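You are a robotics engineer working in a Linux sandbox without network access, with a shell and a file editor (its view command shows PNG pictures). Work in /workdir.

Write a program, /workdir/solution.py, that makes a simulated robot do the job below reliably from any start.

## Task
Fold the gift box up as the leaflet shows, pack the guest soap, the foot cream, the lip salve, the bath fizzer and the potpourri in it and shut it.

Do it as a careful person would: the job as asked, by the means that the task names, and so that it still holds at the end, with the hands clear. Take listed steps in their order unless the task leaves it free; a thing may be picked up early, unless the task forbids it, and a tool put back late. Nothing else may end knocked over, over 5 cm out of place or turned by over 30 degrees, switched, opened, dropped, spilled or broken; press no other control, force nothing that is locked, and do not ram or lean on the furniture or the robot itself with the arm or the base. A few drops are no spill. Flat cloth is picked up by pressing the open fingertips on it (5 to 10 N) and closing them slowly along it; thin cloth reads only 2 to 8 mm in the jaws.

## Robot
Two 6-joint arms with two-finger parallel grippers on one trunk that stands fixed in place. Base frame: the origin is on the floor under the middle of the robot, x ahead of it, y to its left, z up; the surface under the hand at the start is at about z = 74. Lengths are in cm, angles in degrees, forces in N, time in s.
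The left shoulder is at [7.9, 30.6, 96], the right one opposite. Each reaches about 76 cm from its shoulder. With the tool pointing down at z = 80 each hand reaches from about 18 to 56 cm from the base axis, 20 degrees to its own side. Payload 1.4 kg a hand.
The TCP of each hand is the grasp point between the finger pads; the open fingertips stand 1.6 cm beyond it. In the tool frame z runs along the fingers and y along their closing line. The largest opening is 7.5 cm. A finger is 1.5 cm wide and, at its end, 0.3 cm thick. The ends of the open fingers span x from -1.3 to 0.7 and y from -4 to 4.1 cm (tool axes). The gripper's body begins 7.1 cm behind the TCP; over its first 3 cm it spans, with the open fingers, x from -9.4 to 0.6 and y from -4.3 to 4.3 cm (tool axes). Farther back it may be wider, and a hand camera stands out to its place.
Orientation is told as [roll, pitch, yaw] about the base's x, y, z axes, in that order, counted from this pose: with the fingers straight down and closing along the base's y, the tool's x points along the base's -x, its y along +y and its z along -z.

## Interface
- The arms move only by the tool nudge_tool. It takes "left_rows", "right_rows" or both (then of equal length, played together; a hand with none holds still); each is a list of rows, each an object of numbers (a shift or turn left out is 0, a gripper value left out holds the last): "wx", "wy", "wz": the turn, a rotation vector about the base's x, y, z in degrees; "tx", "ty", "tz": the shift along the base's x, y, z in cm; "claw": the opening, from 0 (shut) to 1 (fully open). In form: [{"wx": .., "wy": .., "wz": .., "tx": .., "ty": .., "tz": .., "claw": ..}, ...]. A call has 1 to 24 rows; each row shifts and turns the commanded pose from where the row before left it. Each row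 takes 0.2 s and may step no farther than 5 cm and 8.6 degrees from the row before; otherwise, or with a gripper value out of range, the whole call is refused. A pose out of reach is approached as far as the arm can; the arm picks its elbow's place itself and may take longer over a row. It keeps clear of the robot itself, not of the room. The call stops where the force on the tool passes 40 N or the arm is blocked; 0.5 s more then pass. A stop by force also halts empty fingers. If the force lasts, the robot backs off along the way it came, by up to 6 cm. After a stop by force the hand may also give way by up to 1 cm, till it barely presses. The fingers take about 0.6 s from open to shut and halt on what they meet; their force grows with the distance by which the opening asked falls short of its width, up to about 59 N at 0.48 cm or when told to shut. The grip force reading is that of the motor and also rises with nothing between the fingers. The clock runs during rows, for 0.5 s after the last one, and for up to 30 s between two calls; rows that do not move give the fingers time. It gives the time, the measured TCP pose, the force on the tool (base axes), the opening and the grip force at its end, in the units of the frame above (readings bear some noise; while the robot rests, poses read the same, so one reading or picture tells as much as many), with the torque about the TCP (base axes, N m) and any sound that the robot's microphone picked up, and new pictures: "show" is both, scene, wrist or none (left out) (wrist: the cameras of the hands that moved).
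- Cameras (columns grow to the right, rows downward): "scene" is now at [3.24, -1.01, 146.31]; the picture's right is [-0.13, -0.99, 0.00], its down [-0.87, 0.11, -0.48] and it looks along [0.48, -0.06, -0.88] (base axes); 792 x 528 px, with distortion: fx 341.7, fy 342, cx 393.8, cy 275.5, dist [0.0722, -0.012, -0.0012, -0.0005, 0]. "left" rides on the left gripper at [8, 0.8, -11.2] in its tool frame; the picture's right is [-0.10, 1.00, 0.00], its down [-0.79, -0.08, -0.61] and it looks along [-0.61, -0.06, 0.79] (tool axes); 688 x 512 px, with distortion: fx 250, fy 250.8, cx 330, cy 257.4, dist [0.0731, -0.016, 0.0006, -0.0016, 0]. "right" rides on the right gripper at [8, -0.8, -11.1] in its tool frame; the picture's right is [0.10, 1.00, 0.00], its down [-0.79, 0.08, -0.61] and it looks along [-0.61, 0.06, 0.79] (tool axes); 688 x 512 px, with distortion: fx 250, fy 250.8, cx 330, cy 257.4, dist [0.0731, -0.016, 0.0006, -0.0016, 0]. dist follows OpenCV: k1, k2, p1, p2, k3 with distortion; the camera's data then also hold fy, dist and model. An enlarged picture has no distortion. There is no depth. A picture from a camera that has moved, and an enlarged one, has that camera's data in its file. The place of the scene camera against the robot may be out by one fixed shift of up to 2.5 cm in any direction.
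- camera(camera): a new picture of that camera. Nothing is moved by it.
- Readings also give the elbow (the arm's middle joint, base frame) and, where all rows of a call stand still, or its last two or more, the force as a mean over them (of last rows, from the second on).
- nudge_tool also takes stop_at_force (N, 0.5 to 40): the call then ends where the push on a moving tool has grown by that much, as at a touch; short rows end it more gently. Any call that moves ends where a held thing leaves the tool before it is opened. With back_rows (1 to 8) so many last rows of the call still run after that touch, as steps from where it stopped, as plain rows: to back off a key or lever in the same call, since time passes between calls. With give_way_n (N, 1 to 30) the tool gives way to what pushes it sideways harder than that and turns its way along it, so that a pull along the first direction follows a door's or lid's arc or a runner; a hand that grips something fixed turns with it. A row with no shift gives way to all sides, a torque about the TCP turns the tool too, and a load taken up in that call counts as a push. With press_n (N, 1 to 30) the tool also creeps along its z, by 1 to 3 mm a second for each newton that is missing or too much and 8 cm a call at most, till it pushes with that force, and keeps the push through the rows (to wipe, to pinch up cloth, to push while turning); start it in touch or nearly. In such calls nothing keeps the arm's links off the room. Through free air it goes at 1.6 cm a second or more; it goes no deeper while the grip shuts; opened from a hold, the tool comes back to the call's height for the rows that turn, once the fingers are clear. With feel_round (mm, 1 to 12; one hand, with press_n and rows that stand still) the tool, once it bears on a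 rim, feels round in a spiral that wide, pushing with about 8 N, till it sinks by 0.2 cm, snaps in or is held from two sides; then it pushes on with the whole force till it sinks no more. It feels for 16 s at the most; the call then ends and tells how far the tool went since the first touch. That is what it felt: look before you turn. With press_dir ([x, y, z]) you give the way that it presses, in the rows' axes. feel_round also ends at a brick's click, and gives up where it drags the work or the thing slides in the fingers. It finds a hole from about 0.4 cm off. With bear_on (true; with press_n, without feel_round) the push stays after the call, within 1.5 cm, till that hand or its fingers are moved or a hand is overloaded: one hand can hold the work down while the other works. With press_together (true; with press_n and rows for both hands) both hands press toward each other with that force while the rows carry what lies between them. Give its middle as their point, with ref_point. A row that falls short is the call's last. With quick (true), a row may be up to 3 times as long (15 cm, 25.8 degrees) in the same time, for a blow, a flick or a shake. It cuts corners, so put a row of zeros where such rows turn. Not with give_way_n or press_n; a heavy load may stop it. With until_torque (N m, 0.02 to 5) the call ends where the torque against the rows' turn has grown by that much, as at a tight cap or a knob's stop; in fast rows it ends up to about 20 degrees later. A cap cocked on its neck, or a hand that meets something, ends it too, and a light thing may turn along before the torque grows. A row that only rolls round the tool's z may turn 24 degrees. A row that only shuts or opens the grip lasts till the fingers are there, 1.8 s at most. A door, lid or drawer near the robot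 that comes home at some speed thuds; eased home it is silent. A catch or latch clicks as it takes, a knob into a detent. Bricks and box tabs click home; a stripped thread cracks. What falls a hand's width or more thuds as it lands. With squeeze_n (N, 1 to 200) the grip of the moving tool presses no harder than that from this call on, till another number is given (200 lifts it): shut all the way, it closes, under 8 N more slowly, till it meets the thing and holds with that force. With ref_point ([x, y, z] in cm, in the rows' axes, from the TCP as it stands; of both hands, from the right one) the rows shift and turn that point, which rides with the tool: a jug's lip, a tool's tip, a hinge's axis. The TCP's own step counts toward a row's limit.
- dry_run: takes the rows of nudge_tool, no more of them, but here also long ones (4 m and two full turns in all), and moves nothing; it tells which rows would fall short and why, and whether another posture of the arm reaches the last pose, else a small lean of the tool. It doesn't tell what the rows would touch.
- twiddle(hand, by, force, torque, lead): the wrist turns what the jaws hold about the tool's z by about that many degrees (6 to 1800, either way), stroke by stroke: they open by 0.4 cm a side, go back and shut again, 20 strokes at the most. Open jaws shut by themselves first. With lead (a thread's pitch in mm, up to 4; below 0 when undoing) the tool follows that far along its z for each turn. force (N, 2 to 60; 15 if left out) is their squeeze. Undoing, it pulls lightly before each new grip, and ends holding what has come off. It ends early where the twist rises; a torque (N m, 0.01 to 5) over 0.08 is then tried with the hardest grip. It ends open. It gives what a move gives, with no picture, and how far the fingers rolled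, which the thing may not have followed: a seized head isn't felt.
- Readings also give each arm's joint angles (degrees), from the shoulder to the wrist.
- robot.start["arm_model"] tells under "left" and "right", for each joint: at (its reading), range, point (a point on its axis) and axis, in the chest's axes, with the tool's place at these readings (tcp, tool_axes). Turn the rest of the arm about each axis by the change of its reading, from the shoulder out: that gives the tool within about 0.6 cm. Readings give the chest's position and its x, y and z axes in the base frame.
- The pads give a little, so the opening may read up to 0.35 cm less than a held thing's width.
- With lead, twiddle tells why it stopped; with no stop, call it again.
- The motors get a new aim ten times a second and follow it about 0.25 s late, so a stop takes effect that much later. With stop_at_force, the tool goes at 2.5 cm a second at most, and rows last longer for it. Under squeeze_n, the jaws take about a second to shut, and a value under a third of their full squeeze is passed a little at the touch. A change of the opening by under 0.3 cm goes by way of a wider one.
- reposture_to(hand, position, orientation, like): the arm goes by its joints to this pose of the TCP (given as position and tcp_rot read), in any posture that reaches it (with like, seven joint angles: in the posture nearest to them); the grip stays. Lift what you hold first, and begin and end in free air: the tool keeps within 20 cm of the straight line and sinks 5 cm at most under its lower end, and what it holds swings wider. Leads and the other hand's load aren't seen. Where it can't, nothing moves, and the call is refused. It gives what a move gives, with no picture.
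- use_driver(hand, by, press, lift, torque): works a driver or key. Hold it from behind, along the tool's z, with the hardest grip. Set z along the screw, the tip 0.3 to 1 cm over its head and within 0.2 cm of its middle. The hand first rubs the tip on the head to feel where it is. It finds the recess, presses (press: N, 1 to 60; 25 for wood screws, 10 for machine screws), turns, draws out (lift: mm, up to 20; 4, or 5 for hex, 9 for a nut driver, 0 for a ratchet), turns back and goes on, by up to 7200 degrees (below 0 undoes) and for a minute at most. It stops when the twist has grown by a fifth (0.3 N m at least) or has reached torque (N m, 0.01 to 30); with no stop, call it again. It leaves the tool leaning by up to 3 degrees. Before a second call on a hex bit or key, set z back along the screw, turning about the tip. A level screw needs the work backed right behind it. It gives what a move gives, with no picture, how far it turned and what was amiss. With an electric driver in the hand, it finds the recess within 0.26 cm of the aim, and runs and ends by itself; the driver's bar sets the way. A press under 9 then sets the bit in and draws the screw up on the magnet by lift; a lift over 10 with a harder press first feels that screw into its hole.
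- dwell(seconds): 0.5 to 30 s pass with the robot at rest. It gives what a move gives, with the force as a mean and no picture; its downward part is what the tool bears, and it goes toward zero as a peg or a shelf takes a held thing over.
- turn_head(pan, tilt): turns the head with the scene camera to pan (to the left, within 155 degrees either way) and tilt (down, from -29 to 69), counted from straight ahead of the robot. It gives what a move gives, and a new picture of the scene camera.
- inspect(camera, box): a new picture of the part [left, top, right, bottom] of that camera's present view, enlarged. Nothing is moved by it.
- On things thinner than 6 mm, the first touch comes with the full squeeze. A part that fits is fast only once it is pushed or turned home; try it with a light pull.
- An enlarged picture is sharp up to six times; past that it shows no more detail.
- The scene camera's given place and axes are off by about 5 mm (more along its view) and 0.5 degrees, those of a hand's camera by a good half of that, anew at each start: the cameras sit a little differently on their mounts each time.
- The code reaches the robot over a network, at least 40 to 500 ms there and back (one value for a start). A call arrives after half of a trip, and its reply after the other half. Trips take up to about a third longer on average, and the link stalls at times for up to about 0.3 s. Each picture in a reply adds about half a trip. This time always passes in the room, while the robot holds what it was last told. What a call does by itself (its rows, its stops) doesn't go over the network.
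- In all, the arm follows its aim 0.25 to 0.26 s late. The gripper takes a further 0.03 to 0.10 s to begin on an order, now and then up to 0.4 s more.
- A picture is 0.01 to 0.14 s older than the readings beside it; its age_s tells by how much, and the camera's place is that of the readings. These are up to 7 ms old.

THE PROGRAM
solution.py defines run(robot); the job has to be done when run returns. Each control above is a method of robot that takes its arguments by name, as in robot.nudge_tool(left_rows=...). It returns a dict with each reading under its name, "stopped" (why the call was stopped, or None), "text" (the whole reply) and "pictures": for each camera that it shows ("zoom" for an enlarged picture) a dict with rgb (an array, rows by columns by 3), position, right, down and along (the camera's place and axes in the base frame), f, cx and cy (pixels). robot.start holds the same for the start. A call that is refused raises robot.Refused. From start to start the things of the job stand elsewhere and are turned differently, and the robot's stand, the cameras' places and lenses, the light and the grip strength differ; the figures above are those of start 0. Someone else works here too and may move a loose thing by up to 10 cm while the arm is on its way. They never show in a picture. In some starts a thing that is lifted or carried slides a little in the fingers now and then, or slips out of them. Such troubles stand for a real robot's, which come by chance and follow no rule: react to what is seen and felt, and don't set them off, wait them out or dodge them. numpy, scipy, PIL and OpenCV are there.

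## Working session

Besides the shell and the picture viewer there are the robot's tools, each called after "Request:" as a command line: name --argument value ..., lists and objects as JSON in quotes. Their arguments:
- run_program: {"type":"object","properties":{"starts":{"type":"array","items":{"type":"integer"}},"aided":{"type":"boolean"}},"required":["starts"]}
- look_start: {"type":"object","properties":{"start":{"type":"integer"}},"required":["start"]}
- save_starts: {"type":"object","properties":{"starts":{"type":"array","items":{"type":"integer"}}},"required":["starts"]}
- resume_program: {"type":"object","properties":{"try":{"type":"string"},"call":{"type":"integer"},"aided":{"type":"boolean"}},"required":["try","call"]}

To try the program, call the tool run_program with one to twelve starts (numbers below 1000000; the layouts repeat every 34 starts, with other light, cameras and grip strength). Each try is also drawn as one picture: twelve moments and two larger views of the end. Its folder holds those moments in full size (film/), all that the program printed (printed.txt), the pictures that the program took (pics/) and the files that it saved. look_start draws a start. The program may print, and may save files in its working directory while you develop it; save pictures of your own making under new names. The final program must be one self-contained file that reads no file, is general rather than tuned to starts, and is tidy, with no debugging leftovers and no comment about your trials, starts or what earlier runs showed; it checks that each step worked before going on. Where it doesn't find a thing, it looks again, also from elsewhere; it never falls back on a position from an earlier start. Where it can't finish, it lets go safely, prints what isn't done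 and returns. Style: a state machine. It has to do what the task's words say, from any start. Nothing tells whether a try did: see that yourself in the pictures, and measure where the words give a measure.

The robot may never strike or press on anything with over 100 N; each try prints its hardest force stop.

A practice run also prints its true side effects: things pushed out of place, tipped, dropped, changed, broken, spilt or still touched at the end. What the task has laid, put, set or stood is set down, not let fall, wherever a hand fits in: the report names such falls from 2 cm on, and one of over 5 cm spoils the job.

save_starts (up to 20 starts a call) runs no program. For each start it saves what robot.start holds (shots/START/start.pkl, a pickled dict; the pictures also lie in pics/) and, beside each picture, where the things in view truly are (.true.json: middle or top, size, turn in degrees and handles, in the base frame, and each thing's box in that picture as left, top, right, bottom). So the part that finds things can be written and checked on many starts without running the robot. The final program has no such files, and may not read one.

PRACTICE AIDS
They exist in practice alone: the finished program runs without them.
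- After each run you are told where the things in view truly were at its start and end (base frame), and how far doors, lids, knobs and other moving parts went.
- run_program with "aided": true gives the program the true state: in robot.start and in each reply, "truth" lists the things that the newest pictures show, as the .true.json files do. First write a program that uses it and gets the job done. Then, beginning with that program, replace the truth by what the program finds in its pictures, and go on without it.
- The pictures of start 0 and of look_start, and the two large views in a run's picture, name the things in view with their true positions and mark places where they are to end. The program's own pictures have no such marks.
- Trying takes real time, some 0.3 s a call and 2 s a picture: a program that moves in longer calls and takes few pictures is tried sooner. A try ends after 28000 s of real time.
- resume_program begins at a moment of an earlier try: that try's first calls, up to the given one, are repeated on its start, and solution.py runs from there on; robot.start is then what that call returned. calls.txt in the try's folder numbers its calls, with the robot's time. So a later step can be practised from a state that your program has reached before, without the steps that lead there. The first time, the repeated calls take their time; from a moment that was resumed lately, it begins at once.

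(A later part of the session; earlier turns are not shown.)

Request:
run_program --starts '[35,36,38,39,40,43,10,11,12,13,14,15]' --aided true

```text
start 35: the program ran to its end; ended at 1159 s after 490 calls; force stops 0; side effects: none; picture: runs/060_start35/film.png
truly, at the start (base frame, cm): gift box middle [37.3, 1.4, 74.1], turned 5.0 degrees; guest soap middle [28.0, -28.6, 75.0], turned 35.0 degrees; gift box inside top [37.3, 1.6, 74.3], turned 5.0 degrees; foot cream middle [46.4, -26.6, 75.0], turned -51.0 degrees; lip salve middle [44.1, -41.9, 74.8], turned 8.0 degrees; bath fizzer middle [41.1, 45.9, 75.0], turned -169.0 degrees; potpourri middle [58.6, 37.3, 75.0], turned 101.0 degrees; gift box lid flap middle [34.3, 35.0, 74.1], turned to 0.0 degrees (shut 90.0, open 0.0); gift box lid middle [35.3, 24.3, 74.1], turned to 0.0 degrees (shut 90.0, open 0.0); gift box right lid wing middle [45.4, 25.5, 74.1], turned to 0.0 degrees (shut 90.0, open 0.0); gift box left lid wing middle [25.1, 23.7, 74.1], turned to 0.0 degrees (shut 90.0, open 0.0); gift box inner wall middle [38.8, -15.9, 74.1], turned to 0.0 degrees (shut 90.0, open 0.0); gift box back wall middle [36.2, 13.1, 74.1], turned to -0.0 degrees (shut 90.0, open 0.0); gift box left front ear middle [27.1, -11.2, 74.1], turned to -0.0 degrees (shut 90.0, open 0.0); gift box right back ear middle [47.4, 14.1, 74.1], turned to 0.0 degrees (shut 90.0, open 0.0); gift box wall top middle [38.5, -13.1, 74.1], turned to -0.0 degrees (shut 90.0, open 0.0)
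truly, at the end (base frame, cm): gift box middle [37.1, -3.7, 74.1], turned -4.0 degrees; guest soap middle [40.6, -7.7, 75.3], turned 86.0 degrees; foot cream middle [33.2, -9.1, 75.3], turned -9.0 degrees; bath fizzer middle [33.2, 0.0, 75.3], turned -174.0 degrees; potpourri middle [41.4, -0.1, 75.3], turned -5.0 degrees; gift box wall top middle [36.4, -12.5, 79.2], turned to 94.4 degrees (shut 90.0, open 0.0); gift box left front ear middle [30.7, -12.1, 76.7], turned to 89.6 degrees (shut 90.0, open 0.0); gift box front wall middle [36.4, -12.9, 76.7], turned to 89.5 degrees (shut 90.0, open 0.0); gift box inner wall middle [36.5, -12.2, 76.7], turned to 84.8 degrees (shut 90.0, open 0.0); gift box lid flap middle [36.5, -11.7, 76.5], turned to 85.2 degrees (shut 90.0, open 0.0)
truly, parts that move: gift box lid flap turns from 90 (shut) to 0 (open) degrees: 0 at the start, -22.5 to 136.6 on the way, 85.2 at the end; gift box lid turns from 90 (shut) to 0 (open) degrees: 0 at the start, -2.3 to 94.6 on the way, 94.5 at the end; gift box right lid wing turns from 90 (shut) to 0 (open) degrees: 0 at the start, -0.1 to 144.3 on the way, 88 at the end; gift box left lid wing turns from 90 (shut) to 0 (open) degrees: 0 at the start, 0 to 145.8 on the way, 88 at the end; gift box inner wall turns from 90 (shut) to 0 (open) degrees: 0 at the start, 0 to 106.9 on the way, 84.8 at the end; gift box back wall turns from 90 (shut) to 0 (open) degrees: -0 at the start, -1.7 to 90.5 on the way, 87.6 at the end; gift box left front ear turns from 90 (shut) to 0 (open) degrees: -0 at the start, -32.2 to 155 on the way, 89.6 at the end; gift box right back ear turns from 90 (shut) to 0 (open) degrees: 0 at the start, -21.1 to 150.4 on the way, 89.5 at the end

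start 36: the program ran to its end; ended at 1064 s after 486 calls; force stops 0; side effects: none; picture: runs/060_start36/film.png
truly, at the start (base frame, cm): gift box middle [45.3, -1.1, 74.1], turned 28.0 degrees; guest soap middle [55.8, -38.1, 75.0], turned -134.0 degrees; gift box inside top [45.2, -0.9, 74.3], turned 28.0 degrees; foot cream middle [34.6, -32.4, 75.0], turned -4.0 degrees; lip salve middle [58.0, -28.0, 74.8], turned 119.0 degrees; bath fizzer middle [37.7, 39.4, 75.0], turned -123.0 degrees; potpourri middle [54.7, 33.8, 75.0], turned -62.0 degrees; gift box left side middle [35.4, -6.4, 74.1], turned to 0.0 degrees (shut 90.0, open 0.0); gift box left front ear middle [41.0, -16.7, 74.1], turned to -0.0 degrees (shut 90.0, open 0.0); gift box lid flap middle [29.4, 28.6, 74.1], turned to 0.0 degrees (shut 90.0, open 0.0); gift box left back ear middle [29.9, 3.9, 74.1], turned to 0.0 degrees (shut 90.0, open 0.0); gift box front wall middle [50.8, -11.4, 74.1], turned to -0.0 degrees (shut 90.0, open 0.0); gift box wall top middle [52.2, -14.0, 74.1], turned to -0.0 degrees (shut 90.0, open 0.0); gift box inner wall middle [53.5, -16.5, 74.1], turned to -0.0 degrees (shut 90.0, open 0.0); gift box right lid wing middle [43.3, 24.2, 74.1], turned to 0.0 degrees (shut 90.0, open 0.0); gift box back wall middle [39.8, 9.3, 74.1], turned to -0.0 degrees (shut 90.0, open 0.0)
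truly, at the end (base frame, cm): gift box middle [37.5, -0.6, 74.1], turned 0.0 degrees; guest soap middle [41.9, -4.7, 75.3], turned -90.0 degrees; foot cream middle [34.2, -6.1, 75.3], turned -3.0 degrees; lip salve middle [36.1, -1.6, 75.1], turned 163.0 degrees; bath fizzer middle [32.7, 3.2, 75.3], turned 164.0 degrees; potpourri middle [41.2, 3.2, 75.3], turned 179.0 degrees; gift box left front ear middle [31.8, -9.5, 76.7], turned to 89.6 degrees (shut 90.0, open 0.0); gift box left back ear middle [31.6, 8.2, 76.7], turned to 89.5 degrees (shut 90.0, open 0.0)
truly, parts that move: gift box left side turns from 90 (shut) to 0 (open) degrees: 0 at the start, 0 to 151.2 on the way, 89.7 at the end; gift box left front ear turns from 90 (shut) to 0 (open) degrees: -0 at the start, -45.1 to 156 on the way, 89.6 at the end; gift box lid flap turns from 90 (shut) to 0 (open) degrees: 0 at the start, -21.3 to 100.7 on the way, 85.2 at the end; gift box left back ear turns from 90 (shut) to 0 (open) degrees: 0 at the start, -45.1 to 155.1 on the way, 89.5 at the end; gift box front wall turns from 90 (shut) to 0 (open) degrees: -0 at the start, -0.3 to 90.6 on the way, 89.5 at the end; gift box wall top turns from 90 (shut) to 0 (open) degrees: -0 at the start, -0 to 97.2 on the way, 81.2 at the end; gift box inner wall turns from 90 (shut) to 0 (open) degrees: -0 at the start, -0 to 108.9 on the way, 97.9 at the end; gift box right lid wing turns from 90 (shut) to 0 (open) degrees: 0 at the start, 0 to 143.5 on the way, 84.8 at the end
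clear: the potpourri is not in the jaws

start 38: the program ran to its end; ended at 1280 s after 488 calls; force stops 0; side effects: none; picture: runs/060_start38/film.png
truly, at the start (base frame, cm): gift box middle [50.1, -7.8, 74.1], turned -24.0 degrees; guest soap middle [41.4, -42.3, 75.0], turned -79.0 degrees; gift box inside top [50.2, -7.6, 74.3], turned -24.0 degrees; foot cream middle [51.8, -36.8, 75.0], turned 77.0 degrees; lip salve middle [43.4, -34.9, 74.8], turned 161.0 degrees; bath fizzer middle [33.9, 13.2, 75.0], turned 168.0 degrees; potpourri middle [37.2, 20.2, 75.0], turned 87.0 degrees; gift box left side middle [39.9, -3.1, 74.1], turned to 0.0 degrees (shut 90.0, open 0.0); gift box inner wall middle [42.9, -23.7, 74.1], turned to 0.0 degrees (shut 90.0, open 0.0); gift box left back ear middle [44.8, 7.5, 74.1], turned to 0.0 degrees (shut 90.0, open 0.0); gift box left front ear middle [35.0, -13.8, 74.1], turned to -0.0 degrees (shut 90.0, open 0.0); gift box wall top middle [44.1, -21.1, 74.1], turned to -0.0 degrees (shut 90.0, open 0.0); gift box front wall middle [45.2, -18.5, 74.1], turned to -0.0 degrees (shut 90.0, open 0.0); gift box right front ear middle [55.4, -23.1, 74.1], turned to -0.0 degrees (shut 90.0, open 0.0); gift box left lid wing middle [50.5, 17.6, 74.1], turned to 0.0 degrees (shut 90.0, open 0.0); gift box back wall middle [55.0, 2.9, 74.1], turned to -0.0 degrees (shut 90.0, open 0.0)
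truly, at the end (base frame, cm): gift box middle [37.6, 1.2, 74.1], turned 3.0 degrees; foot cream middle [35.0, -4.2, 75.3], turned -3.0 degrees; bath fizzer middle [33.3, 5.2, 75.3], turned 141.0 degrees; potpourri middle [41.4, 5.5, 75.3], turned 5.0 degrees; gift box left back ear middle [31.3, 9.7, 76.7], turned to 89.5 degrees (shut 90.0, open 0.0); gift box left front ear middle [32.4, -7.9, 76.7], turned to 89.6 degrees (shut 90.0, open 0.0)
truly, parts that move: gift box left side turns from 90 (shut) to 0 (open) degrees: 0 at the start, 0 to 149.3 on the way, 89.6 at the end; gift box inner wall turns from 90 (shut) to 0 (open) degrees: 0 at the start, 0 to 111.4 on the way, 97.5 at the end; gift box left back ear turns from 90 (shut) to 0 (open) degrees: 0 at the start, -38.1 to 155.5 on the way, 89.5 at the end; gift box left front ear turns from 90 (shut) to 0 (open) degrees: -0 at the start, -38.1 to 156.4 on the way, 89.6 at the end; gift box wall top turns from 90 (shut) to 0 (open) degrees: -0 at the start, -0 to 97.3 on the way, 82.8 at the end; gift box front wall turns from 90 (shut) to 0 (open) degrees: -0 at the start, -0.2 to 90.6 on the way, 89.6 at the end; gift box right front ear turns from 90 (shut) to 0 (open) degrees: -0 at the start, -23.4 to 145.1 on the way, 89.6 at the end; gift box left lid wing turns from 90 (shut) to 0 (open) degrees: 0 at the start, 0 to 144.7 on the way, 88 at the end
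pack: the potpourri is not in the jaws

start 39: the program ran to its end; ended at 1110 s after 507 calls; force stops 0; side effects: none; picture: runs/060_start39/film.png
truly, at the start (base frame, cm): gift box middle [35.4, 1.1, 74.1], turned -1.0 degrees; guest soap middle [33.6, -31.7, 75.0], turned -98.0 degrees; gift box inside top [35.4, 1.2, 74.3], turned -1.0 degrees; foot cream middle [50.8, -44.2, 75.0], turned -55.0 degrees; lip salve middle [50.1, -25.9, 74.8], turned 77.0 degrees; bath fizzer middle [54.4, 30.8, 75.0], turned 106.0 degrees; potpourri middle [45.2, 44.3, 75.0], turned -86.0 degrees; gift box back wall middle [35.6, 12.8, 74.1], turned to -0.0 degrees (shut 90.0, open 0.0); gift box left back ear middle [24.4, 12.9, 74.1], turned to 0.0 degrees (shut 90.0, open 0.0); gift box left side middle [24.2, 1.2, 74.1], turned to 0.0 degrees (shut 90.0, open 0.0); gift box lid middle [35.8, 24.0, 74.1], turned to 0.0 degrees (shut 90.0, open 0.0); gift box right back ear middle [46.8, 12.6, 74.1], turned to 0.0 degrees (shut 90.0, open 0.0); gift box left lid wing middle [25.6, 24.5, 74.1], turned to 0.0 degrees (shut 90.0, open 0.0); gift box right side middle [46.7, 0.9, 74.1], turned to 0.0 degrees (shut 90.0, open 0.0); gift box right lid wing middle [46.0, 24.2, 74.1], turned to 0.0 degrees (shut 90.0, open 0.0); gift box front wall middle [35.3, -10.7, 74.1], turned to -0.0 degrees (shut 90.0, open 0.0)
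truly, at the end (base frame, cm): gift box middle [38.5, 0.3, 74.1], turned -1.0 degrees; guest soap middle [42.3, -3.3, 75.3], turned -93.0 degrees; foot cream middle [34.4, -5.2, 75.3], turned -6.0 degrees; lip salve middle [37.2, -0.5, 75.1], turned 78.0 degrees; bath fizzer middle [33.6, 3.8, 75.3], turned 46.0 degrees; potpourri middle [42.7, 4.2, 75.3], turned 179.0 degrees; gift box left front ear middle [32.6, -8.4, 76.7], turned to 89.6 degrees (shut 90.0, open 0.0); gift box left back ear middle [32.8, 9.3, 76.7], turned to 89.5 degrees (shut 90.0, open 0.0)
truly, parts that move: gift box back wall turns from 90 (shut) to 0 (open) degrees: -0 at the start, -1.8 to 90.5 on the way, 87.6 at the end; gift box left back ear turns from 90 (shut) to 0 (open) degrees: 0 at the start, -41.8 to 157 on the way, 89.5 at the end; gift box left side turns from 90 (shut) to 0 (open) degrees: 0 at the start, 0 to 150.3 on the way, 89.7 at the end; gift box lid turns from 90 (shut) to 0 (open) degrees: 0 at the start, -3 to 94.6 on the way, 94.5 at the end; gift box right back ear turns from 90 (shut) to 0 (open) degrees: 0 at the start, -15.7 to 159.5 on the way, 89.5 at the end; gift box left lid wing turns from 90 (shut) to 0 (open) degrees: 0 at the start, 0 to 148.1 on the way, 88 at the end; gift box right side turns from 90 (shut) to 0 (open) degrees: 0 at the start, 0 to 141.9 on the way, 88.8 at the end; gift box right lid wing turns from 90 (shut) to 0 (open) degrees: 0 at the start, -0.5 to 142.2 on the way, 84.7 at the end

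start 40: the program ran to its end; ended at 1191 s after 507 calls; force stops 0; side effects: none; picture: runs/060_start40/film.png
truly, at the start (base frame, cm): gift box middle [50.7, -0.3, 74.1], turned 16.0 degrees; guest soap middle [69.4, -25.2, 75.0], turned -111.0 degrees; gift box inside top [50.7, -0.2, 74.3], turned 16.0 degrees; foot cream middle [36.6, -19.4, 75.0], turned -83.0 degrees; lip salve middle [43.1, -41.4, 74.8], turned 164.0 degrees; bath fizzer middle [55.8, 43.6, 75.0], turned -50.0 degrees; potpourri middle [40.7, 42.0, 75.0], turned 59.0 degrees; gift box left lid wing middle [34.4, 19.1, 74.1], turned to 0.0 degrees (shut 90.0, open 0.0); gift box left back ear middle [36.7, 7.7, 74.1], turned to 0.0 degrees (shut 90.0, open 0.0); gift box left front ear middle [43.3, -14.8, 74.1], turned to -0.0 degrees (shut 90.0, open 0.0); gift box lid middle [44.2, 21.7, 74.1], turned to 0.0 degrees (shut 90.0, open 0.0); gift box left side middle [39.9, -3.5, 74.1], turned to 0.0 degrees (shut 90.0, open 0.0); gift box back wall middle [47.4, 10.9, 74.1], turned to -0.0 degrees (shut 90.0, open 0.0); gift box lid flap middle [41.2, 32.0, 74.1], turned to 0.0 degrees (shut 90.0, open 0.0); gift box front wall middle [54.0, -11.6, 74.1], turned to -0.0 degrees (shut 90.0, open 0.0); gift box right lid wing middle [53.9, 24.9, 74.1], turned to 0.0 degrees (shut 90.0, open 0.0)
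truly, at the end (base frame, cm): gift box middle [42.0, -0.2, 74.1], turned 0.0 degrees; guest soap middle [46.2, -4.1, 75.3], turned -89.0 degrees; foot cream middle [39.0, -5.4, 75.3], turned 179.0 degrees; bath fizzer middle [37.7, 3.6, 75.3], turned -93.0 degrees; potpourri middle [46.1, 3.4, 75.3], turned 2.0 degrees
truly, parts that move: gift box left lid wing turns from 90 (shut) to 0 (open) degrees: 0 at the start, 0 to 145 on the way, 88 at the end; gift box left back ear turns from 90 (shut) to 0 (open) degrees: 0 at the start, -32.2 to 156.5 on the way, 89.5 at the end; gift box left front ear turns from 90 (shut) to 0 (open) degrees: -0 at the start, -32.2 to 155.7 on the way, 89.6 at the end; gift box lid turns from 90 (shut) to 0 (open) degrees: 0 at the start, -2.1 to 94.6 on the way, 94.5 at the end; gift box left side turns from 90 (shut) to 0 (open) degrees: 0 at the start, 0 to 147.9 on the way, 89.7 at the end; gift box back wall turns from 90 (shut) to 0 (open) degrees: -0 at the start, -2.4 to 90.5 on the way, 87.6 at the end; gift box lid flap turns from 90 (shut) to 0 (open) degrees: 0 at the start, -22 to 98.9 on the way, 85.2 at the end; gift box front wall turns from 90 (shut) to 0 (open) degrees: -0 at the start, -0.1 to 90.6 on the way, 89.5 at the end

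start 43: the program ran to its end; ended at 1334 s after 610 calls; force stops 1, the hardest at 43 N; side effects: none; picture: runs/060_start43/film.png
truly, at the start (base frame, cm): gift box middle [42.5, -7.5, 74.1], turned -1.0 degrees; guest soap middle [50.3, -32.5, 75.0], turned 91.0 degrees; gift box inside top [42.5, -7.4, 74.3], turned -1.0 degrees; foot cream middle [28.8, -29.9, 75.0], turned -88.0 degrees; lip salve middle [36.9, -38.0, 74.8], turned -151.0 degrees; bath fizzer middle [32.7, 35.5, 75.0], turned -148.0 degrees; potpourri middle [57.0, 28.7, 75.0], turned -102.0 degrees; gift box left front ear middle [31.1, -19.0, 74.1], turned to -0.0 degrees (shut 90.0, open 0.0); gift box left side middle [31.3, -7.3, 74.1], turned to 0.0 degrees (shut 90.0, open 0.0); gift box front wall middle [42.3, -19.3, 74.1], turned to -0.0 degrees (shut 90.0, open 0.0); gift box wall top middle [42.2, -22.1, 74.1], turned to -0.0 degrees (shut 90.0, open 0.0); gift box inner wall middle [42.1, -25.0, 74.1], turned to 0.0 degrees (shut 90.0, open 0.0); gift box lid flap middle [43.2, 26.1, 74.1], turned to 0.0 degrees (shut 90.0, open 0.0); gift box left back ear middle [31.6, 4.4, 74.1], turned to 0.0 degrees (shut 90.0, open 0.0); gift box back wall middle [42.8, 4.2, 74.1], turned to -0.0 degrees (shut 90.0, open 0.0); gift box right front ear middle [53.4, -19.5, 74.1], turned to -0.0 degrees (shut 90.0, open 0.0)
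truly, at the end (base frame, cm): gift box middle [38.3, 1.1, 74.1], turned 16.0 degrees; guest soap middle [42.8, -1.1, 75.3], turned 106.0 degrees; gift box inside top [38.3, 1.3, 74.3], turned 16.0 degrees; foot cream middle [36.5, -4.5, 75.3], turned 16.0 degrees; lip salve middle [37.5, 0.1, 75.1], turned -121.0 degrees; bath fizzer middle [32.1, 2.0, 75.3], turned 141.0 degrees; potpourri middle [41.7, 5.1, 75.3], turned -165.0 degrees; gift box lid flap middle [31.2, 25.7, 89.5], turned to 56.7 degrees (shut 90.0, open 0.0); gift box lid middle [32.7, 20.5, 81.1], turned to 39.0 degrees (shut 90.0, open 0.0); gift box left lid wing middle [25.0, 17.0, 82.7], turned to 85.1 degrees (shut 90.0, open 0.0); gift box right lid wing middle [41.1, 21.7, 82.7], turned to 84.1 degrees (shut 90.0, open 0.0); gift box back wall middle [35.1, 12.4, 74.5], turned to 7.7 degrees (shut 90.0, open 0.0); gift box left back ear middle [30.3, 8.0, 76.8], turned to 90.1 degrees (shut 90.0, open 0.0); gift box left front ear middle [35.2, -9.0, 76.8], turned to 89.6 degrees (shut 90.0, open 0.0)
truly, parts that move: gift box left front ear turns from 90 (shut) to 0 (open) degrees: -0 at the start, -30.6 to 155.1 on the way, 89.6 at the end; gift box left side turns from 90 (shut) to 0 (open) degrees: 0 at the start, 0 to 147.5 on the way, 88.9 at the end; gift box front wall turns from 90 (shut) to 0 (open) degrees: -0 at the start, -0.1 to 90.5 on the way, 89.5 at the end; gift box wall top turns from 90 (shut) to 0 (open) degrees: -0 at the start, -0 to 97.3 on the way, 81.8 at the end; gift box inner wall turns from 90 (shut) to 0 (open) degrees: 0 at the start, 0 to 108.5 on the way, 97.3 at the end; gift box lid flap turns from 90 (shut) to 0 (open) degrees: 0 at the start,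 -20.9 to 124.9 on the way, 56.7 at the end; gift box left back ear turns from 90 (shut) to 0 (open) degrees: 0 at the start, -30.5 to 154.4 on the way, 90.1 at the end; gift box back wall turns from 90 (shut) to 0 (open) degrees: -0 at the start, -1.9 to 79.7 on the way, 7.7 at the end
pack: the guest soap is not in the jaws
wings: the card is not in the jaws
shut: stopped in row 17 (left hand): the force on the tool passed its limit at 43 N (the readings are from after the stop); the commanded pose is now the measured one
wings: the card is not in the jaws

start 10: the program ran to its end; ended at 1209 s after 559 calls; force stops 0; side effects: gift flap is still touched; picture: runs/060_start10/film.png
truly, at the start (base frame, cm): gift box middle [46.1, -20.1, 74.1], turned 5.0 degrees; guest soap middle [29.6, -52.1, 75.0], turned -151.0 degrees; gift box inside top [46.1, -20.0, 74.3], turned 5.0 degrees; foot cream middle [68.3, -36.6, 75.0], turned -134.0 degrees; lip salve middle [42.4, -50.5, 74.8], turned 36.0 degrees; bath fizzer middle [36.4, 32.7, 75.0], turned -43.0 degrees; potpourri middle [43.1, 22.7, 75.0], turned 120.0 degrees; gift box left lid wing middle [34.0, 2.2, 74.1], turned to 0.0 degrees (shut 90.0, open 0.0); gift box left front ear middle [35.9, -32.8, 74.1], turned to -0.0 degrees (shut 90.0, open 0.0); gift box left back ear middle [33.9, -9.5, 74.1], turned to 0.0 degrees (shut 90.0, open 0.0); gift box left side middle [34.9, -21.1, 74.1], turned to 0.0 degrees (shut 90.0, open 0.0); gift box lid middle [44.2, 2.7, 74.1], turned to 0.0 degrees (shut 90.0, open 0.0); gift box lid flap middle [43.2, 13.4, 74.1], turned to 0.0 degrees (shut 90.0, open 0.0); gift box back wall middle [45.1, -8.5, 74.1], turned to -0.0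 degrees (shut 90.0, open 0.0); gift box front wall middle [47.1, -31.8, 74.1], turned to -0.0 degrees (shut 90.0, open 0.0); gift box wall top middle [47.3, -34.7, 74.1], turned to -0.0 degrees (shut 90.0, open 0.0)
truly, at the end (base frame, cm): gift box middle [39.5, 0.3, 74.1], turned 16.0 degrees; guest soap middle [44.2, -2.4, 75.3], turned -75.0 degrees; gift box inside top [39.4, 0.5, 74.3], turned 16.0 degrees; foot cream middle [37.4, -5.6, 75.3], turned -166.0 degrees; lip salve middle [38.5, -0.5, 75.1], turned 111.0 degrees; bath fizzer middle [34.0, 2.9, 75.3], turned -117.0 degrees; potpourri middle [42.3, 5.0, 75.3], turned 15.0 degrees; gift box lid flap middle [31.1, 30.6, 81.7], turned to 50.5 degrees (shut 90.0, open 0.0); gift box left lid wing middle [25.5, 19.4, 78.9], turned to 86.0 degrees (shut 90.0, open 0.0); gift box lid middle [33.4, 22.0, 76.9], turned to 18.8 degrees (shut 90.0, open 0.0); gift box right lid wing middle [41.6, 23.9, 78.9], turned to 86.0 degrees (shut 90.0, open 0.0); gift box back wall middle [36.3, 11.6, 74.1], turned to 0.0 degrees (shut 90.0, open 0.0); gift box left back ear middle [31.5, 7.3, 76.8], turned to 90.1 degrees (shut 90.0, open 0.0); gift box right back ear middle [42.8, 10.4, 76.8], turned to 90.9 degrees (shut 90.0, open 0.0); gift box left side middle [31.1, -2.0, 76.7], turned to 88.8 degrees (shut 90.0, open 0.0); gift box right side middle [47.9, 2.7, 76.7], turned to 88.8 degrees (shut 90.0, open 0.0)
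truly, parts that move: gift box left lid wing turns from 90 (shut) to 0 (open) degrees: 0 at the start, 0 to 145.6 on the way, 86 at the end; gift box left front ear turns from 90 (shut) to 0 (open) degrees: -0 at the start, -31.8 to 156.3 on the way, 89.6 at the end; gift box left back ear turns from 90 (shut) to 0 (open) degrees: 0 at the start, -31.7 to 154.7 on the way, 90.1 at the end; gift box left side turns from 90 (shut) to 0 (open) degrees: 0 at the start, 0 to 147.8 on the way, 88.8 at the end; gift box lid turns from 90 (shut) to 0 (open) degrees: 0 at the start, -2.8 to 81.1 on the way, 18.8 at the end; gift box lid flap turns from 90 (shut) to 0 (open) degrees: 0 at the start, -20.6 to 113.3 on the way, 50.5 at the end; gift box back wall turns from 90 (shut) to 0 (open) degrees: -0 at the start, -1.9 to 66.4 on the way, 0 at the end; gift box front wall turns from 90 (shut) to 0 (open) degrees: -0 at the start, -0.1 to 90.6 on the way, 89.5 at the end
clear: the potpourri is not in the jaws
wings: the card is not in the jaws
wings: an arm falls short
wings: an arm falls short

start 11: the program ran to its end; ended at 1474 s after 668 calls; force stops 0; side effects: none; picture: runs/060_start11/film.png
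truly, at the start (base frame, cm): gift box middle [43.1, -12.8, 74.1], turned 44.0 degrees; guest soap middle [30.2, -38.3, 75.0], turned 104.0 degrees; gift box inside top [43.0, -12.7, 74.3], turned 44.0 degrees; foot cream middle [61.0, -40.4, 75.0], turned 150.0 degrees; lip salve middle [40.3, -37.4, 74.8], turned -17.0 degrees; bath fizzer middle [47.2, 15.4, 75.0], turned -73.0 degrees; potpourri middle [59.3, 38.5, 75.0], turned -12.0 degrees; gift box lid middle [27.3, 3.8, 74.1], turned to -0.0 degrees (shut 90.0, open 0.0); gift box left side middle [35.0, -20.5, 74.1], turned to 0.0 degrees (shut 90.0, open 0.0); gift box left front ear middle [43.1, -29.0, 74.1], turned to -0.0 degrees (shut 90.0, open 0.0); gift box lid flap middle [19.9, 11.6, 74.1], turned to 0.0 degrees (shut 90.0, open 0.0); gift box right lid wing middle [34.5, 11.1, 74.1], turned to 0.0 degrees (shut 90.0, open 0.0); gift box left lid wing middle [19.7, -3.0, 74.1], turned to 0.0 degrees (shut 90.0, open 0.0); gift box back wall middle [35.1, -4.3, 74.1], turned to -0.0 degrees (shut 90.0, open 0.0); gift box front wall middle [51.2, -21.3, 74.1], turned to -0.0 degrees (shut 90.0, open 0.0); gift box right back ear middle [43.2, 3.4, 74.1], turned to 0.0 degrees (shut 90.0, open 0.0)
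truly, at the end (base frame, cm): gift box middle [38.1, -0.6, 74.1], turned 0.0 degrees; guest soap middle [42.4, -4.4, 75.3], turned -90.0 degrees; foot cream middle [34.7, -5.7, 75.3], turned 179.0 degrees; lip salve middle [36.6, -1.5, 75.1], turned 108.0 degrees; bath fizzer middle [33.7, 2.2, 75.3], turned -41.0 degrees; potpourri middle [41.7, 3.2, 75.3], turned 180.0 degrees; gift box left back ear middle [32.2, 8.2, 76.7], turned to 89.9 degrees (shut 90.0, open 0.0)
truly, parts that move: gift box lid turns from 90 (shut) to 0 (open) degrees: -0 at the start, -2.8 to 94.5 on the way, 94.5 at the end; gift box left side turns from 90 (shut) to 0 (open) degrees: 0 at the start, 0 to 147.2 on the way, 89.7 at the end; gift box left front ear turns from 90 (shut) to 0 (open) degrees: -0 at the start, -29.3 to 154.8 on the way, 89.6 at the end; gift box lid flap turns from 90 (shut) to 0 (open) degrees: 0 at the start, -22.4 to 107.9 on the way, 85.3 at the end; gift box right lid wing turns from 90 (shut) to 0 (open) degrees: 0 at the start, 0 to 142.2 on the way, 83.9 at the end; gift box left lid wing turns from 90 (shut) to 0 (open) degrees: 0 at the start, 0 to 144.9 on the way, 88 at the end; gift box back wall turns from 90 (shut) to 0 (open) degrees: -0 at the start, -1.8 to 90.5 on the way, 88.2 at the end; gift box front wall turns from 90 (shut) to 0 (open) degrees: -0 at the start, -0.1 to 90.6 on the way, 89.5 at the end
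pack: the potpourri is not in the jaws

start 12: the program ran to its end; ended at 1068 s after 500 calls; force stops 0; side effects: none; picture: runs/060_start12/film.png
truly, at the start (base frame, cm): gift box middle [44.3, 6.7, 74.1], turned -29.0 degrees; guest soap middle [34.5, -16.0, 75.0], turned 134.0 degrees; gift box inside top [44.3, 6.9, 74.3], turned -29.0 degrees; foot cream middle [48.3, -30.0, 75.0], turned -98.0 degrees; lip salve middle [32.8, -24.0, 74.8], turned 43.0 degrees; bath fizzer middle [52.0, 46.9, 75.0], turned 92.0 degrees; potpourri middle [60.6, 53.0, 75.0], turned -43.0 degrees; gift box left back ear middle [40.1, 22.4, 74.1], turned to 0.0 degrees (shut 90.0, open 0.0); gift box left side middle [34.5, 12.2, 74.1], turned to 0.0 degrees (shut 90.0, open 0.0); gift box left front ear middle [28.8, 1.9, 74.1], turned to -0.0 degrees (shut 90.0, open 0.0); gift box inner wall middle [35.8, -8.5, 74.1], turned to 0.0 degrees (shut 90.0, open 0.0); gift box wall top middle [37.1, -6.0, 74.1], turned to -0.0 degrees (shut 90.0, open 0.0); gift box back wall middle [50.0, 17.0, 74.1], turned to -0.0 degrees (shut 90.0, open 0.0); gift box left lid wing middle [46.7, 32.0, 74.1], turned to 0.0 degrees (shut 90.0, open 0.0); gift box front wall middle [38.6, -3.5, 74.1], turned to -0.0 degrees (shut 90.0, open 0.0); gift box lid middle [55.4, 26.8, 74.1], turned to 0.0 degrees (shut 90.0, open 0.0)
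truly, at the end (base frame, cm): gift box middle [36.8, -1.2, 74.1], turned -2.0 degrees; gift box inside top [36.8, -1.0, 74.3], turned -2.0 degrees; bath fizzer middle [32.3, 3.2, 75.3], turned 61.0 degrees; potpourri middle [40.5, 2.7, 75.3], turned 178.0 degrees; gift box left front ear middle [30.7, -9.8, 76.7], turned to 89.6 degrees (shut 90.0, open 0.0); gift box wall top middle [36.5, -10.1, 79.3], turned to 81.4 degrees (shut 90.0, open 0.0); gift box front wall middle [36.4, -10.4, 76.7], turned to 89.5 degrees (shut 90.0, open 0.0)
truly, parts that move: gift box left back ear turns from 90 (shut) to 0 (open) degrees: 0 at the start, -32.6 to 156.3 on the way, 89.5 at the end; gift box left side turns from 90 (shut) to 0 (open) degrees: 0 at the start, 0 to 148 on the way, 89.7 at the end; gift box left front ear turns from 90 (shut) to 0 (open) degrees: -0 at the start, -32.7 to 153.6 on the way, 89.6 at the end; gift box inner wall turns from 90 (shut) to 0 (open) degrees: 0 at the start, 0 to 108.3 on the way, 97.7 at the end; gift box wall top turns from 90 (shut) to 0 (open) degrees: -0 at the start, -0 to 97.5 on the way, 81.4 at the end; gift box back wall turns from 90 (shut) to 0 (open) degrees: -0 at the start, -1.8 to 88.2 on the way, 87.6 at the end; gift box left lid wing turns from 90 (shut) to 0 (open) degrees: 0 at the start, 0 to 143.1 on the way, 88 at the end; gift box front wall turns from 90 (shut) to 0 (open) degrees: -0 at the start, -0.1 to 90.6 on the way, 89.5 at the end

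start 13: the program ran to its end; ended at 1120 s after 465 calls; force stops 0; side effects: none; picture: runs/060_start13/film.png
truly, at the start (base frame, cm): gift box middle [45.1, -10.2, 74.1], turned -25.0 degrees; guest soap middle [56.5, -33.6, 75.0], turned 129.0 degrees; gift box inside top [45.2, -10.0, 74.3], turned -25.0 degrees; foot cream middle [36.2, -35.8, 75.0], turned 158.0 degrees; lip salve middle [41.0, -45.7, 74.8], turned -140.0 degrees; bath fizzer middle [47.6, 31.6, 75.0], turned 169.0 degrees; potpourri middle [40.2, 23.9, 75.0], turned -85.0 degrees; gift box inner wall middle [37.7, -25.9, 74.1], turned to 0.0 degrees (shut 90.0, open 0.0); gift box wall top middle [38.9, -23.4, 74.1], turned to -0.0 degrees (shut 90.0, open 0.0); gift box front wall middle [40.1, -20.8, 74.1], turned to -0.0 degrees (shut 90.0, open 0.0); gift box right front ear middle [50.2, -25.6, 74.1], turned to -0.0 degrees (shut 90.0, open 0.0); gift box left front ear middle [30.0, -16.0, 74.1], turned to -0.0 degrees (shut 90.0, open 0.0); gift box left back ear middle [40.0, 5.2, 74.1], turned to 0.0 degrees (shut 90.0, open 0.0); gift box left side middle [35.0, -5.4, 74.1], turned to 0.0 degrees (shut 90.0, open 0.0); gift box left lid wing middle [45.9, 15.2, 74.1], turned to 0.0 degrees (shut 90.0, open 0.0); gift box right side middle [55.3, -15.0, 74.1], turned to 0.0 degrees (shut 90.0, open 0.0)
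truly, at the end (base frame, cm): gift box middle [36.4, 1.1, 74.1], turned -1.0 degrees; bath fizzer middle [31.9, 5.8, 75.3], turned 95.0 degrees; potpourri middle [39.9, 5.3, 75.3], turned 180.0 degrees; gift box left back ear middle [30.7, 10.0, 76.7], turned to 89.5 degrees (shut 90.0, open 0.0); gift box left front ear middle [30.6, -7.7, 76.7], turned to 89.6 degrees (shut 90.0, open 0.0); gift box wall top middle [36.3, -7.8, 79.3], turned to 80.6 degrees (shut 90.0, open 0.0)
truly, parts that move: gift box inner wall turns from 90 (shut) to 0 (open) degrees: 0 at the start, 0 to 109.1 on the way, 98.5 at the end; gift box wall top turns from 90 (shut) to 0 (open) degrees: -0 at the start, -0 to 97.8 on the way, 80.6 at the end; gift box front wall turns from 90 (shut) to 0 (open) degrees: -0 at the start, -0.2 to 90.6 on the way, 89.5 at the end; gift box right front ear turns from 90 (shut) to 0 (open) degrees: -0 at the start, -17.4 to 150.9 on the way, 89.6 at the end; gift box left front ear turns from 90 (shut) to 0 (open) degrees: -0 at the start, -27.9 to 155.3 on the way, 89.6 at the end; gift box left back ear turns from 90 (shut) to 0 (open) degrees: 0 at the start, -27.9 to 155 on the way, 89.5 at the end; gift box left side turns from 90 (shut) to 0 (open) degrees: 0 at the start, 0 to 146.8 on the way, 89.7 at the end; gift box left lid wing turns from 90 (shut) to 0 (open) degrees: 0 at the start, 0 to 143.7 on the way, 88 at the end

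start 14: the program ran to its end; ended at 671 s after 297 calls; force stops 0; side effects: none; picture: runs/060_start14/film.png
truly, at the start (base frame, cm): gift box middle [46.8, -8.5, 74.1], turned 23.0 degrees; guest soap middle [65.0, -44.0, 75.0], turned 57.0 degrees; gift box inside top [46.7, -8.4, 74.3], turned 23.0 degrees; foot cream middle [49.7, -44.0, 75.0], turned 113.0 degrees; lip salve middle [68.0, -7.4, 74.8], turned 39.0 degrees; bath fizzer middle [46.3, 40.9, 75.0], turned 60.0 degrees; potpourri middle [65.7, 39.3, 75.0], turned 174.0 degrees; gift box left side middle [36.5, -12.9, 74.1], turned to 0.0 degrees (shut 90.0, open 0.0); gift box left front ear middle [41.0, -23.7, 74.1], turned to -0.0 degrees (shut 90.0, open 0.0); gift box left back ear middle [31.9, -2.1, 74.1], turned to 0.0 degrees (shut 90.0, open 0.0); gift box lid flap middle [33.7, 22.5, 74.1], turned to 0.0 degrees (shut 90.0, open 0.0); gift box front wall middle [51.4, -19.3, 74.1], turned to -0.0 degrees (shut 90.0, open 0.0); gift box back wall middle [42.2, 2.3, 74.1], turned to -0.0 degrees (shut 90.0, open 0.0); gift box wall top middle [52.5, -22.0, 74.1], turned to -0.0 degrees (shut 90.0, open 0.0); gift box left lid wing middle [28.4, 8.9, 74.1], turned to 0.0 degrees (shut 90.0, open 0.0); gift box inner wall middle [53.6, -24.6, 74.1], turned to -0.0 degrees (shut 90.0, open 0.0)
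truly, at the end (base frame, cm): gift box middle [35.1, 0.6, 74.1], turned -1.0 degrees; guest soap middle [65.0, -44.0, 75.0], turned 57.0 degrees; gift box inside top [35.1, 0.8, 74.3], turned -1.0 degrees; foot cream middle [49.7, -44.0, 75.0], turned 113.0 degrees; lip salve middle [68.0, -7.4, 74.8], turned 39.0 degrees; bath fizzer middle [42.7, -22.7, 75.0], turned 0.0 degrees; potpourri middle [38.0, -18.7, 75.0], turned 165.0 degrees; gift box lid flap middle [35.5, 34.3, 74.2], turned to 0.2 degrees (shut 90.0, open 0.0); gift box left lid wing middle [25.2, 24.0, 74.2], turned to 0.1 degrees (shut 90.0, open 0.0); gift box lid middle [35.4, 23.6, 74.2], turned to -0.0 degrees (shut 90.0, open 0.0); gift box right lid wing middle [45.6, 23.8, 74.2], turned to 1.0 degrees (shut 90.0, open 0.0); gift box left back ear middle [29.5, 9.5, 76.6], turned to 90.0 degrees (shut 90.0, open 0.0); gift box back wall middle [35.2, 12.4, 74.2], turned to 0.0 degrees (shut 90.0, open 0.0)
truly, parts that move: gift box left side turns from 90 (shut) to 0 (open) degrees: 0 at the start, -0.2 to 158.5 on the way, 91.4 at the end; gift box left front ear turns from 90 (shut) to 0 (open) degrees: -0 at the start, -70.4 to 154.8 on the way, 89.6 at the end; gift box left back ear turns from 90 (shut) to 0 (open) degrees: 0 at the start, -70.3 to 154.1 on the way, 90 at the end; gift box lid flap turns from 90 (shut) to 0 (open) degrees: 0 at the start, 0 to 0.2 on the way, 0.2 at the end; gift box front wall turns from 90 (shut) to 0 (open) degrees: -0 at the start, -0.3 to 90.5 on the way, 89.5 at the end; gift box back wall turns from 90 (shut) to 0 (open) degrees: -0 at the start, -2.1 to 8.4 on the way, 0 at the end; gift box wall top turns from 90 (shut) to 0 (open) degrees: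 -0 at the start, -0 to 96.9 on the way, 80.6 at the end; gift box left lid wing turns from 90 (shut) to 0 (open) degrees: 0 at the start, 0 to 0.1 on the way, 0.1 at the end
hand_over: no way to move the lip salve
hand_over: no way to move the lip salve
hand_over: no way to move the lip salve
hand_over: no way to move the lip salve

start 15: the program ran to its end; ended at 1140 s after 518 calls; force stops 0; side effects: none; picture: runs/060_start15/film.png
truly, at the start (base frame, cm): gift box middle [50.9, -7.2, 74.1], turned 8.0 degrees; guest soap middle [39.6, -29.9, 75.0], turned 19.0 degrees; gift box inside top [50.8, -7.0, 74.3], turned 8.0 degrees; foot cream middle [43.9, -41.2, 75.0], turned 157.0 degrees; lip salve middle [67.3, -32.6, 74.8], turned -13.0 degrees; bath fizzer middle [43.7, 41.1, 75.0], turned -27.0 degrees; potpourri middle [51.5, 41.2, 75.0], turned 67.0 degrees; gift box left front ear middle [41.4, -20.3, 74.1], turned to -0.0 degrees (shut 90.0, open 0.0); gift box left side middle [39.8, -8.7, 74.1], turned to 0.0 degrees (shut 90.0, open 0.0); gift box front wall middle [52.5, -18.8, 74.1], turned to -0.0 degrees (shut 90.0, open 0.0); gift box wall top middle [52.9, -21.6, 74.1], turned to -0.0 degrees (shut 90.0, open 0.0); gift box inner wall middle [53.3, -24.5, 74.1], turned to 0.0 degrees (shut 90.0, open 0.0); gift box left back ear middle [38.2, 2.9, 74.1], turned to 0.0 degrees (shut 90.0, open 0.0); gift box lid flap middle [46.2, 26.2, 74.1], turned to 0.0 degrees (shut 90.0, open 0.0); gift box back wall middle [49.3, 4.4, 74.1], turned to -0.0 degrees (shut 90.0, open 0.0); gift box right front ear middle [63.6, -17.3, 74.1], turned to -0.0 degrees (shut 90.0, open 0.0)
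truly, at the end (base frame, cm): gift box middle [38.4, 0.0, 74.1], turned 2.0 degrees; foot cream middle [35.1, -5.3, 75.3], turned 180.0 degrees; lip salve middle [37.5, -0.8, 75.1], turned 32.0 degrees; bath fizzer middle [34.0, 4.0, 75.3], turned -116.0 degrees; potpourri middle [42.3, 3.6, 75.3], turned 1.0 degrees; gift box left front ear middle [33.0, -9.0, 76.7], turned to 89.6 degrees (shut 90.0, open 0.0); gift box wall top middle [38.7, -8.8, 79.3], turned to 81.6 degrees (shut 90.0, open 0.0)
truly, parts that move: gift box left front ear turns from 90 (shut) to 0 (open) degrees: -0 at the start, -35.6 to 153.9 on the way, 89.6 at the end; gift box left side turns from 90 (shut) to 0 (open) degrees: 0 at the start, 0 to 148.7 on the way, 89.7 at the end; gift box front wall turns from 90 (shut) to 0 (open) degrees: -0 at the start, -0.2 to 90.6 on the way, 89.6 at the end; gift box wall top turns from 90 (shut) to 0 (open) degrees: -0 at the start, -0 to 97 on the way, 81.6 at the end; gift box inner wall turns from 90 (shut) to 0 (open) degrees: 0 at the start, 0 to 107.4 on the way, 98.8 at the end; gift box left back ear turns from 90 (shut) to 0 (open) degrees: 0 at the start, -35.6 to 154.2 on the way, 89.5 at the end; gift box lid flap turns from 90 (shut) to 0 (open) degrees: 0 at the start, -21 to 98.8 on the way, 83.7 at the end; gift box back wall turns from 90 (shut) to 0 (open) degrees: -0 at the start, -2.2 to 90.5 on the way, 87.6 at the end
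clear: the potpourri is not in the jaws
clear: stopped in row 7 (left hand): the held thing left the tool; the commanded pose is now the measured one
```

```bash
cd /workdir; for d in runs/060*; do echo "$(basename $d) $(grep '=== END' $d/log.txt | cut -c9-150)"; grep '^===' $d/log.txt | awk '{print $2}' | uniq -c | awk '{printf "%s%s ", substr($2,1,6), $1}'; echo; done
```

```text
060_start10 wings call 559 t 1209 Ns=89 Fs=89 Nfe=90 Ffe=90 Nbe=90 Fbe=91 fw=90 top=81 in=98 bw=0 lid=19 Nw=86 Fw=86 flap=50
survey1 calibr1 clear4 drag2 near_s1 far_si1 square3 ears3 front2 lock1 hand_o3 lid2 wings3 flap2 pack7 shut1 wings4 END1 
060_start11 done call 668 t 1474 Ns=90 Fs=89 Nfe=90 Ffe=90 Nbe=90 Fbe=91 fw=90 top=81 in=98 bw=87 lid=94 Nw=88 Fw=84 flap=85
survey1 calibr1 clear3 drag2 near_s1 far_si1 square3 ears3 front2 lock1 hand_o3 lid2 wings9 flap2 pack15 shut1 flap1 shut2 END1 
060_start12 done call 500 t 1068 Ns=90 Fs=89 Nfe=90 Ffe=90 Nbe=90 Fbe=90 fw=90 top=81 in=98 bw=87 lid=95 Nw=88 Fw=88 flap=85
survey1 calibr1 clear3 drag2 near_s1 far_si1 square3 ears4 front2 lock1 hand_o4 lid2 wings4 flap2 pack6 shut2 END1 
060_start13 done call 465 t 1119 Ns=90 Fs=89 Nfe=90 Ffe=90 Nbe=90 Fbe=90 fw=90 top=81 in=98 bw=89 lid=95 Nw=88 Fw=84 flap=85
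survey1 calibr1 clear3 drag2 near_s1 far_si1 square3 ears3 front2 lock1 hand_o3 lid2 wings3 flap2 pack6 shut2 END1 
060_start14 hand_over call 297 t 671 Ns=91 Fs=89 Nfe=90 Ffe=90 Nbe=90 Fbe=82 fw=90 top=81 in=98 bw=0 lid=-0 Nw=0 Fw=1 flap=0
survey1 calibr1 clear2 drag2 near_s1 far_si1 square3 ears3 front2 lock1 hand_o6 END1 
060_start15 done call 518 t 1139 Ns=90 Fs=89 Nfe=90 Ffe=90 Nbe=90 Fbe=90 fw=90 top=82 in=99 bw=87 lid=95 Nw=88 Fw=85 flap=84
survey1 calibr1 clear5 drag2 near_s1 far_si1 square3 ears3 front2 lock1 hand_o3 lid2 wings3 flap2 pack7 shut2 END1 
060_start35 done call 490 t 1158 Ns=90 Fs=89 Nfe=90 Ffe=90 Nbe=90 Fbe=90 fw=90 top=94 in=85 bw=88 lid=94 Nw=88 Fw=88 flap=85
survey1 calibr1 clear3 drag2 near_s1 far_si1 square3 ears3 front2 lock1 hand_o4 lid2 wings3 flap2 pack6 shut3 END1 
060_start36 done call 486 t 1063 Ns=90 Fs=89 Nfe=90 Ffe=90 Nbe=90 Fbe=89 fw=90 top=81 in=98 bw=87 lid=94 Nw=88 Fw=85 flap=85
survey1 calibr1 clear4 drag2 near_s1 far_si1 square3 ears3 front2 lock1 hand_o3 lid2 wings3 flap2 pack6 shut2 END1 
060_start38 done call 488 t 1278 Ns=90 Fs=89 Nfe=90 Ffe=90 Nbe=90 Fbe=90 fw=90 top=83 in=98 bw=87 lid=95 Nw=88 Fw=84 flap=84
survey1 calibr1 clear3 drag2 near_s1 far_si1 square3 ears3 front2 lock1 hand_o3 lid2 wings3 flap2 pack7 shut2 END1 
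060_start39 done call 507 t 1110 Ns=90 Fs=89 Nfe=90 Ffe=90 Nbe=90 Fbe=90 fw=90 top=81 in=98 bw=87 lid=94 Nw=88 Fw=85 flap=85
survey1 calibr1 clear4 drag2 near_s1 far_si1 square3 ears4 front2 lock1 hand_o3 lid2 wings4 flap2 pack6 shut2 END1 
060_start40 done call 507 t 1191 Ns=90 Fs=89 Nfe=90 Ffe=90 Nbe=90 Fbe=90 fw=90 top=81 in=98 bw=87 lid=94 Nw=88 Fw=85 flap=85
survey1 calibr1 clear4 drag2 near_s1 far_si1 square3 ears3 front2 lock1 hand_o3 lid2 wings3 flap2 pack7 shut2 END1 
060_start43 wings call 610 t 1334 Ns=89 Fs=89 Nfe=90 Ffe=90 Nbe=90 Fbe=90 fw=90 top=82 in=97 bw=8 lid=39 Nw=85 Fw=84 flap=57
survey1 calibr1 clear4 drag2 near_s1 far_si1 square3 ears3 front2 lock1 hand_o3 lid2 wings3 flap2 pack7 shut1 wings4 flap2 shut2 flap1 shut1 wings1 END1 
```

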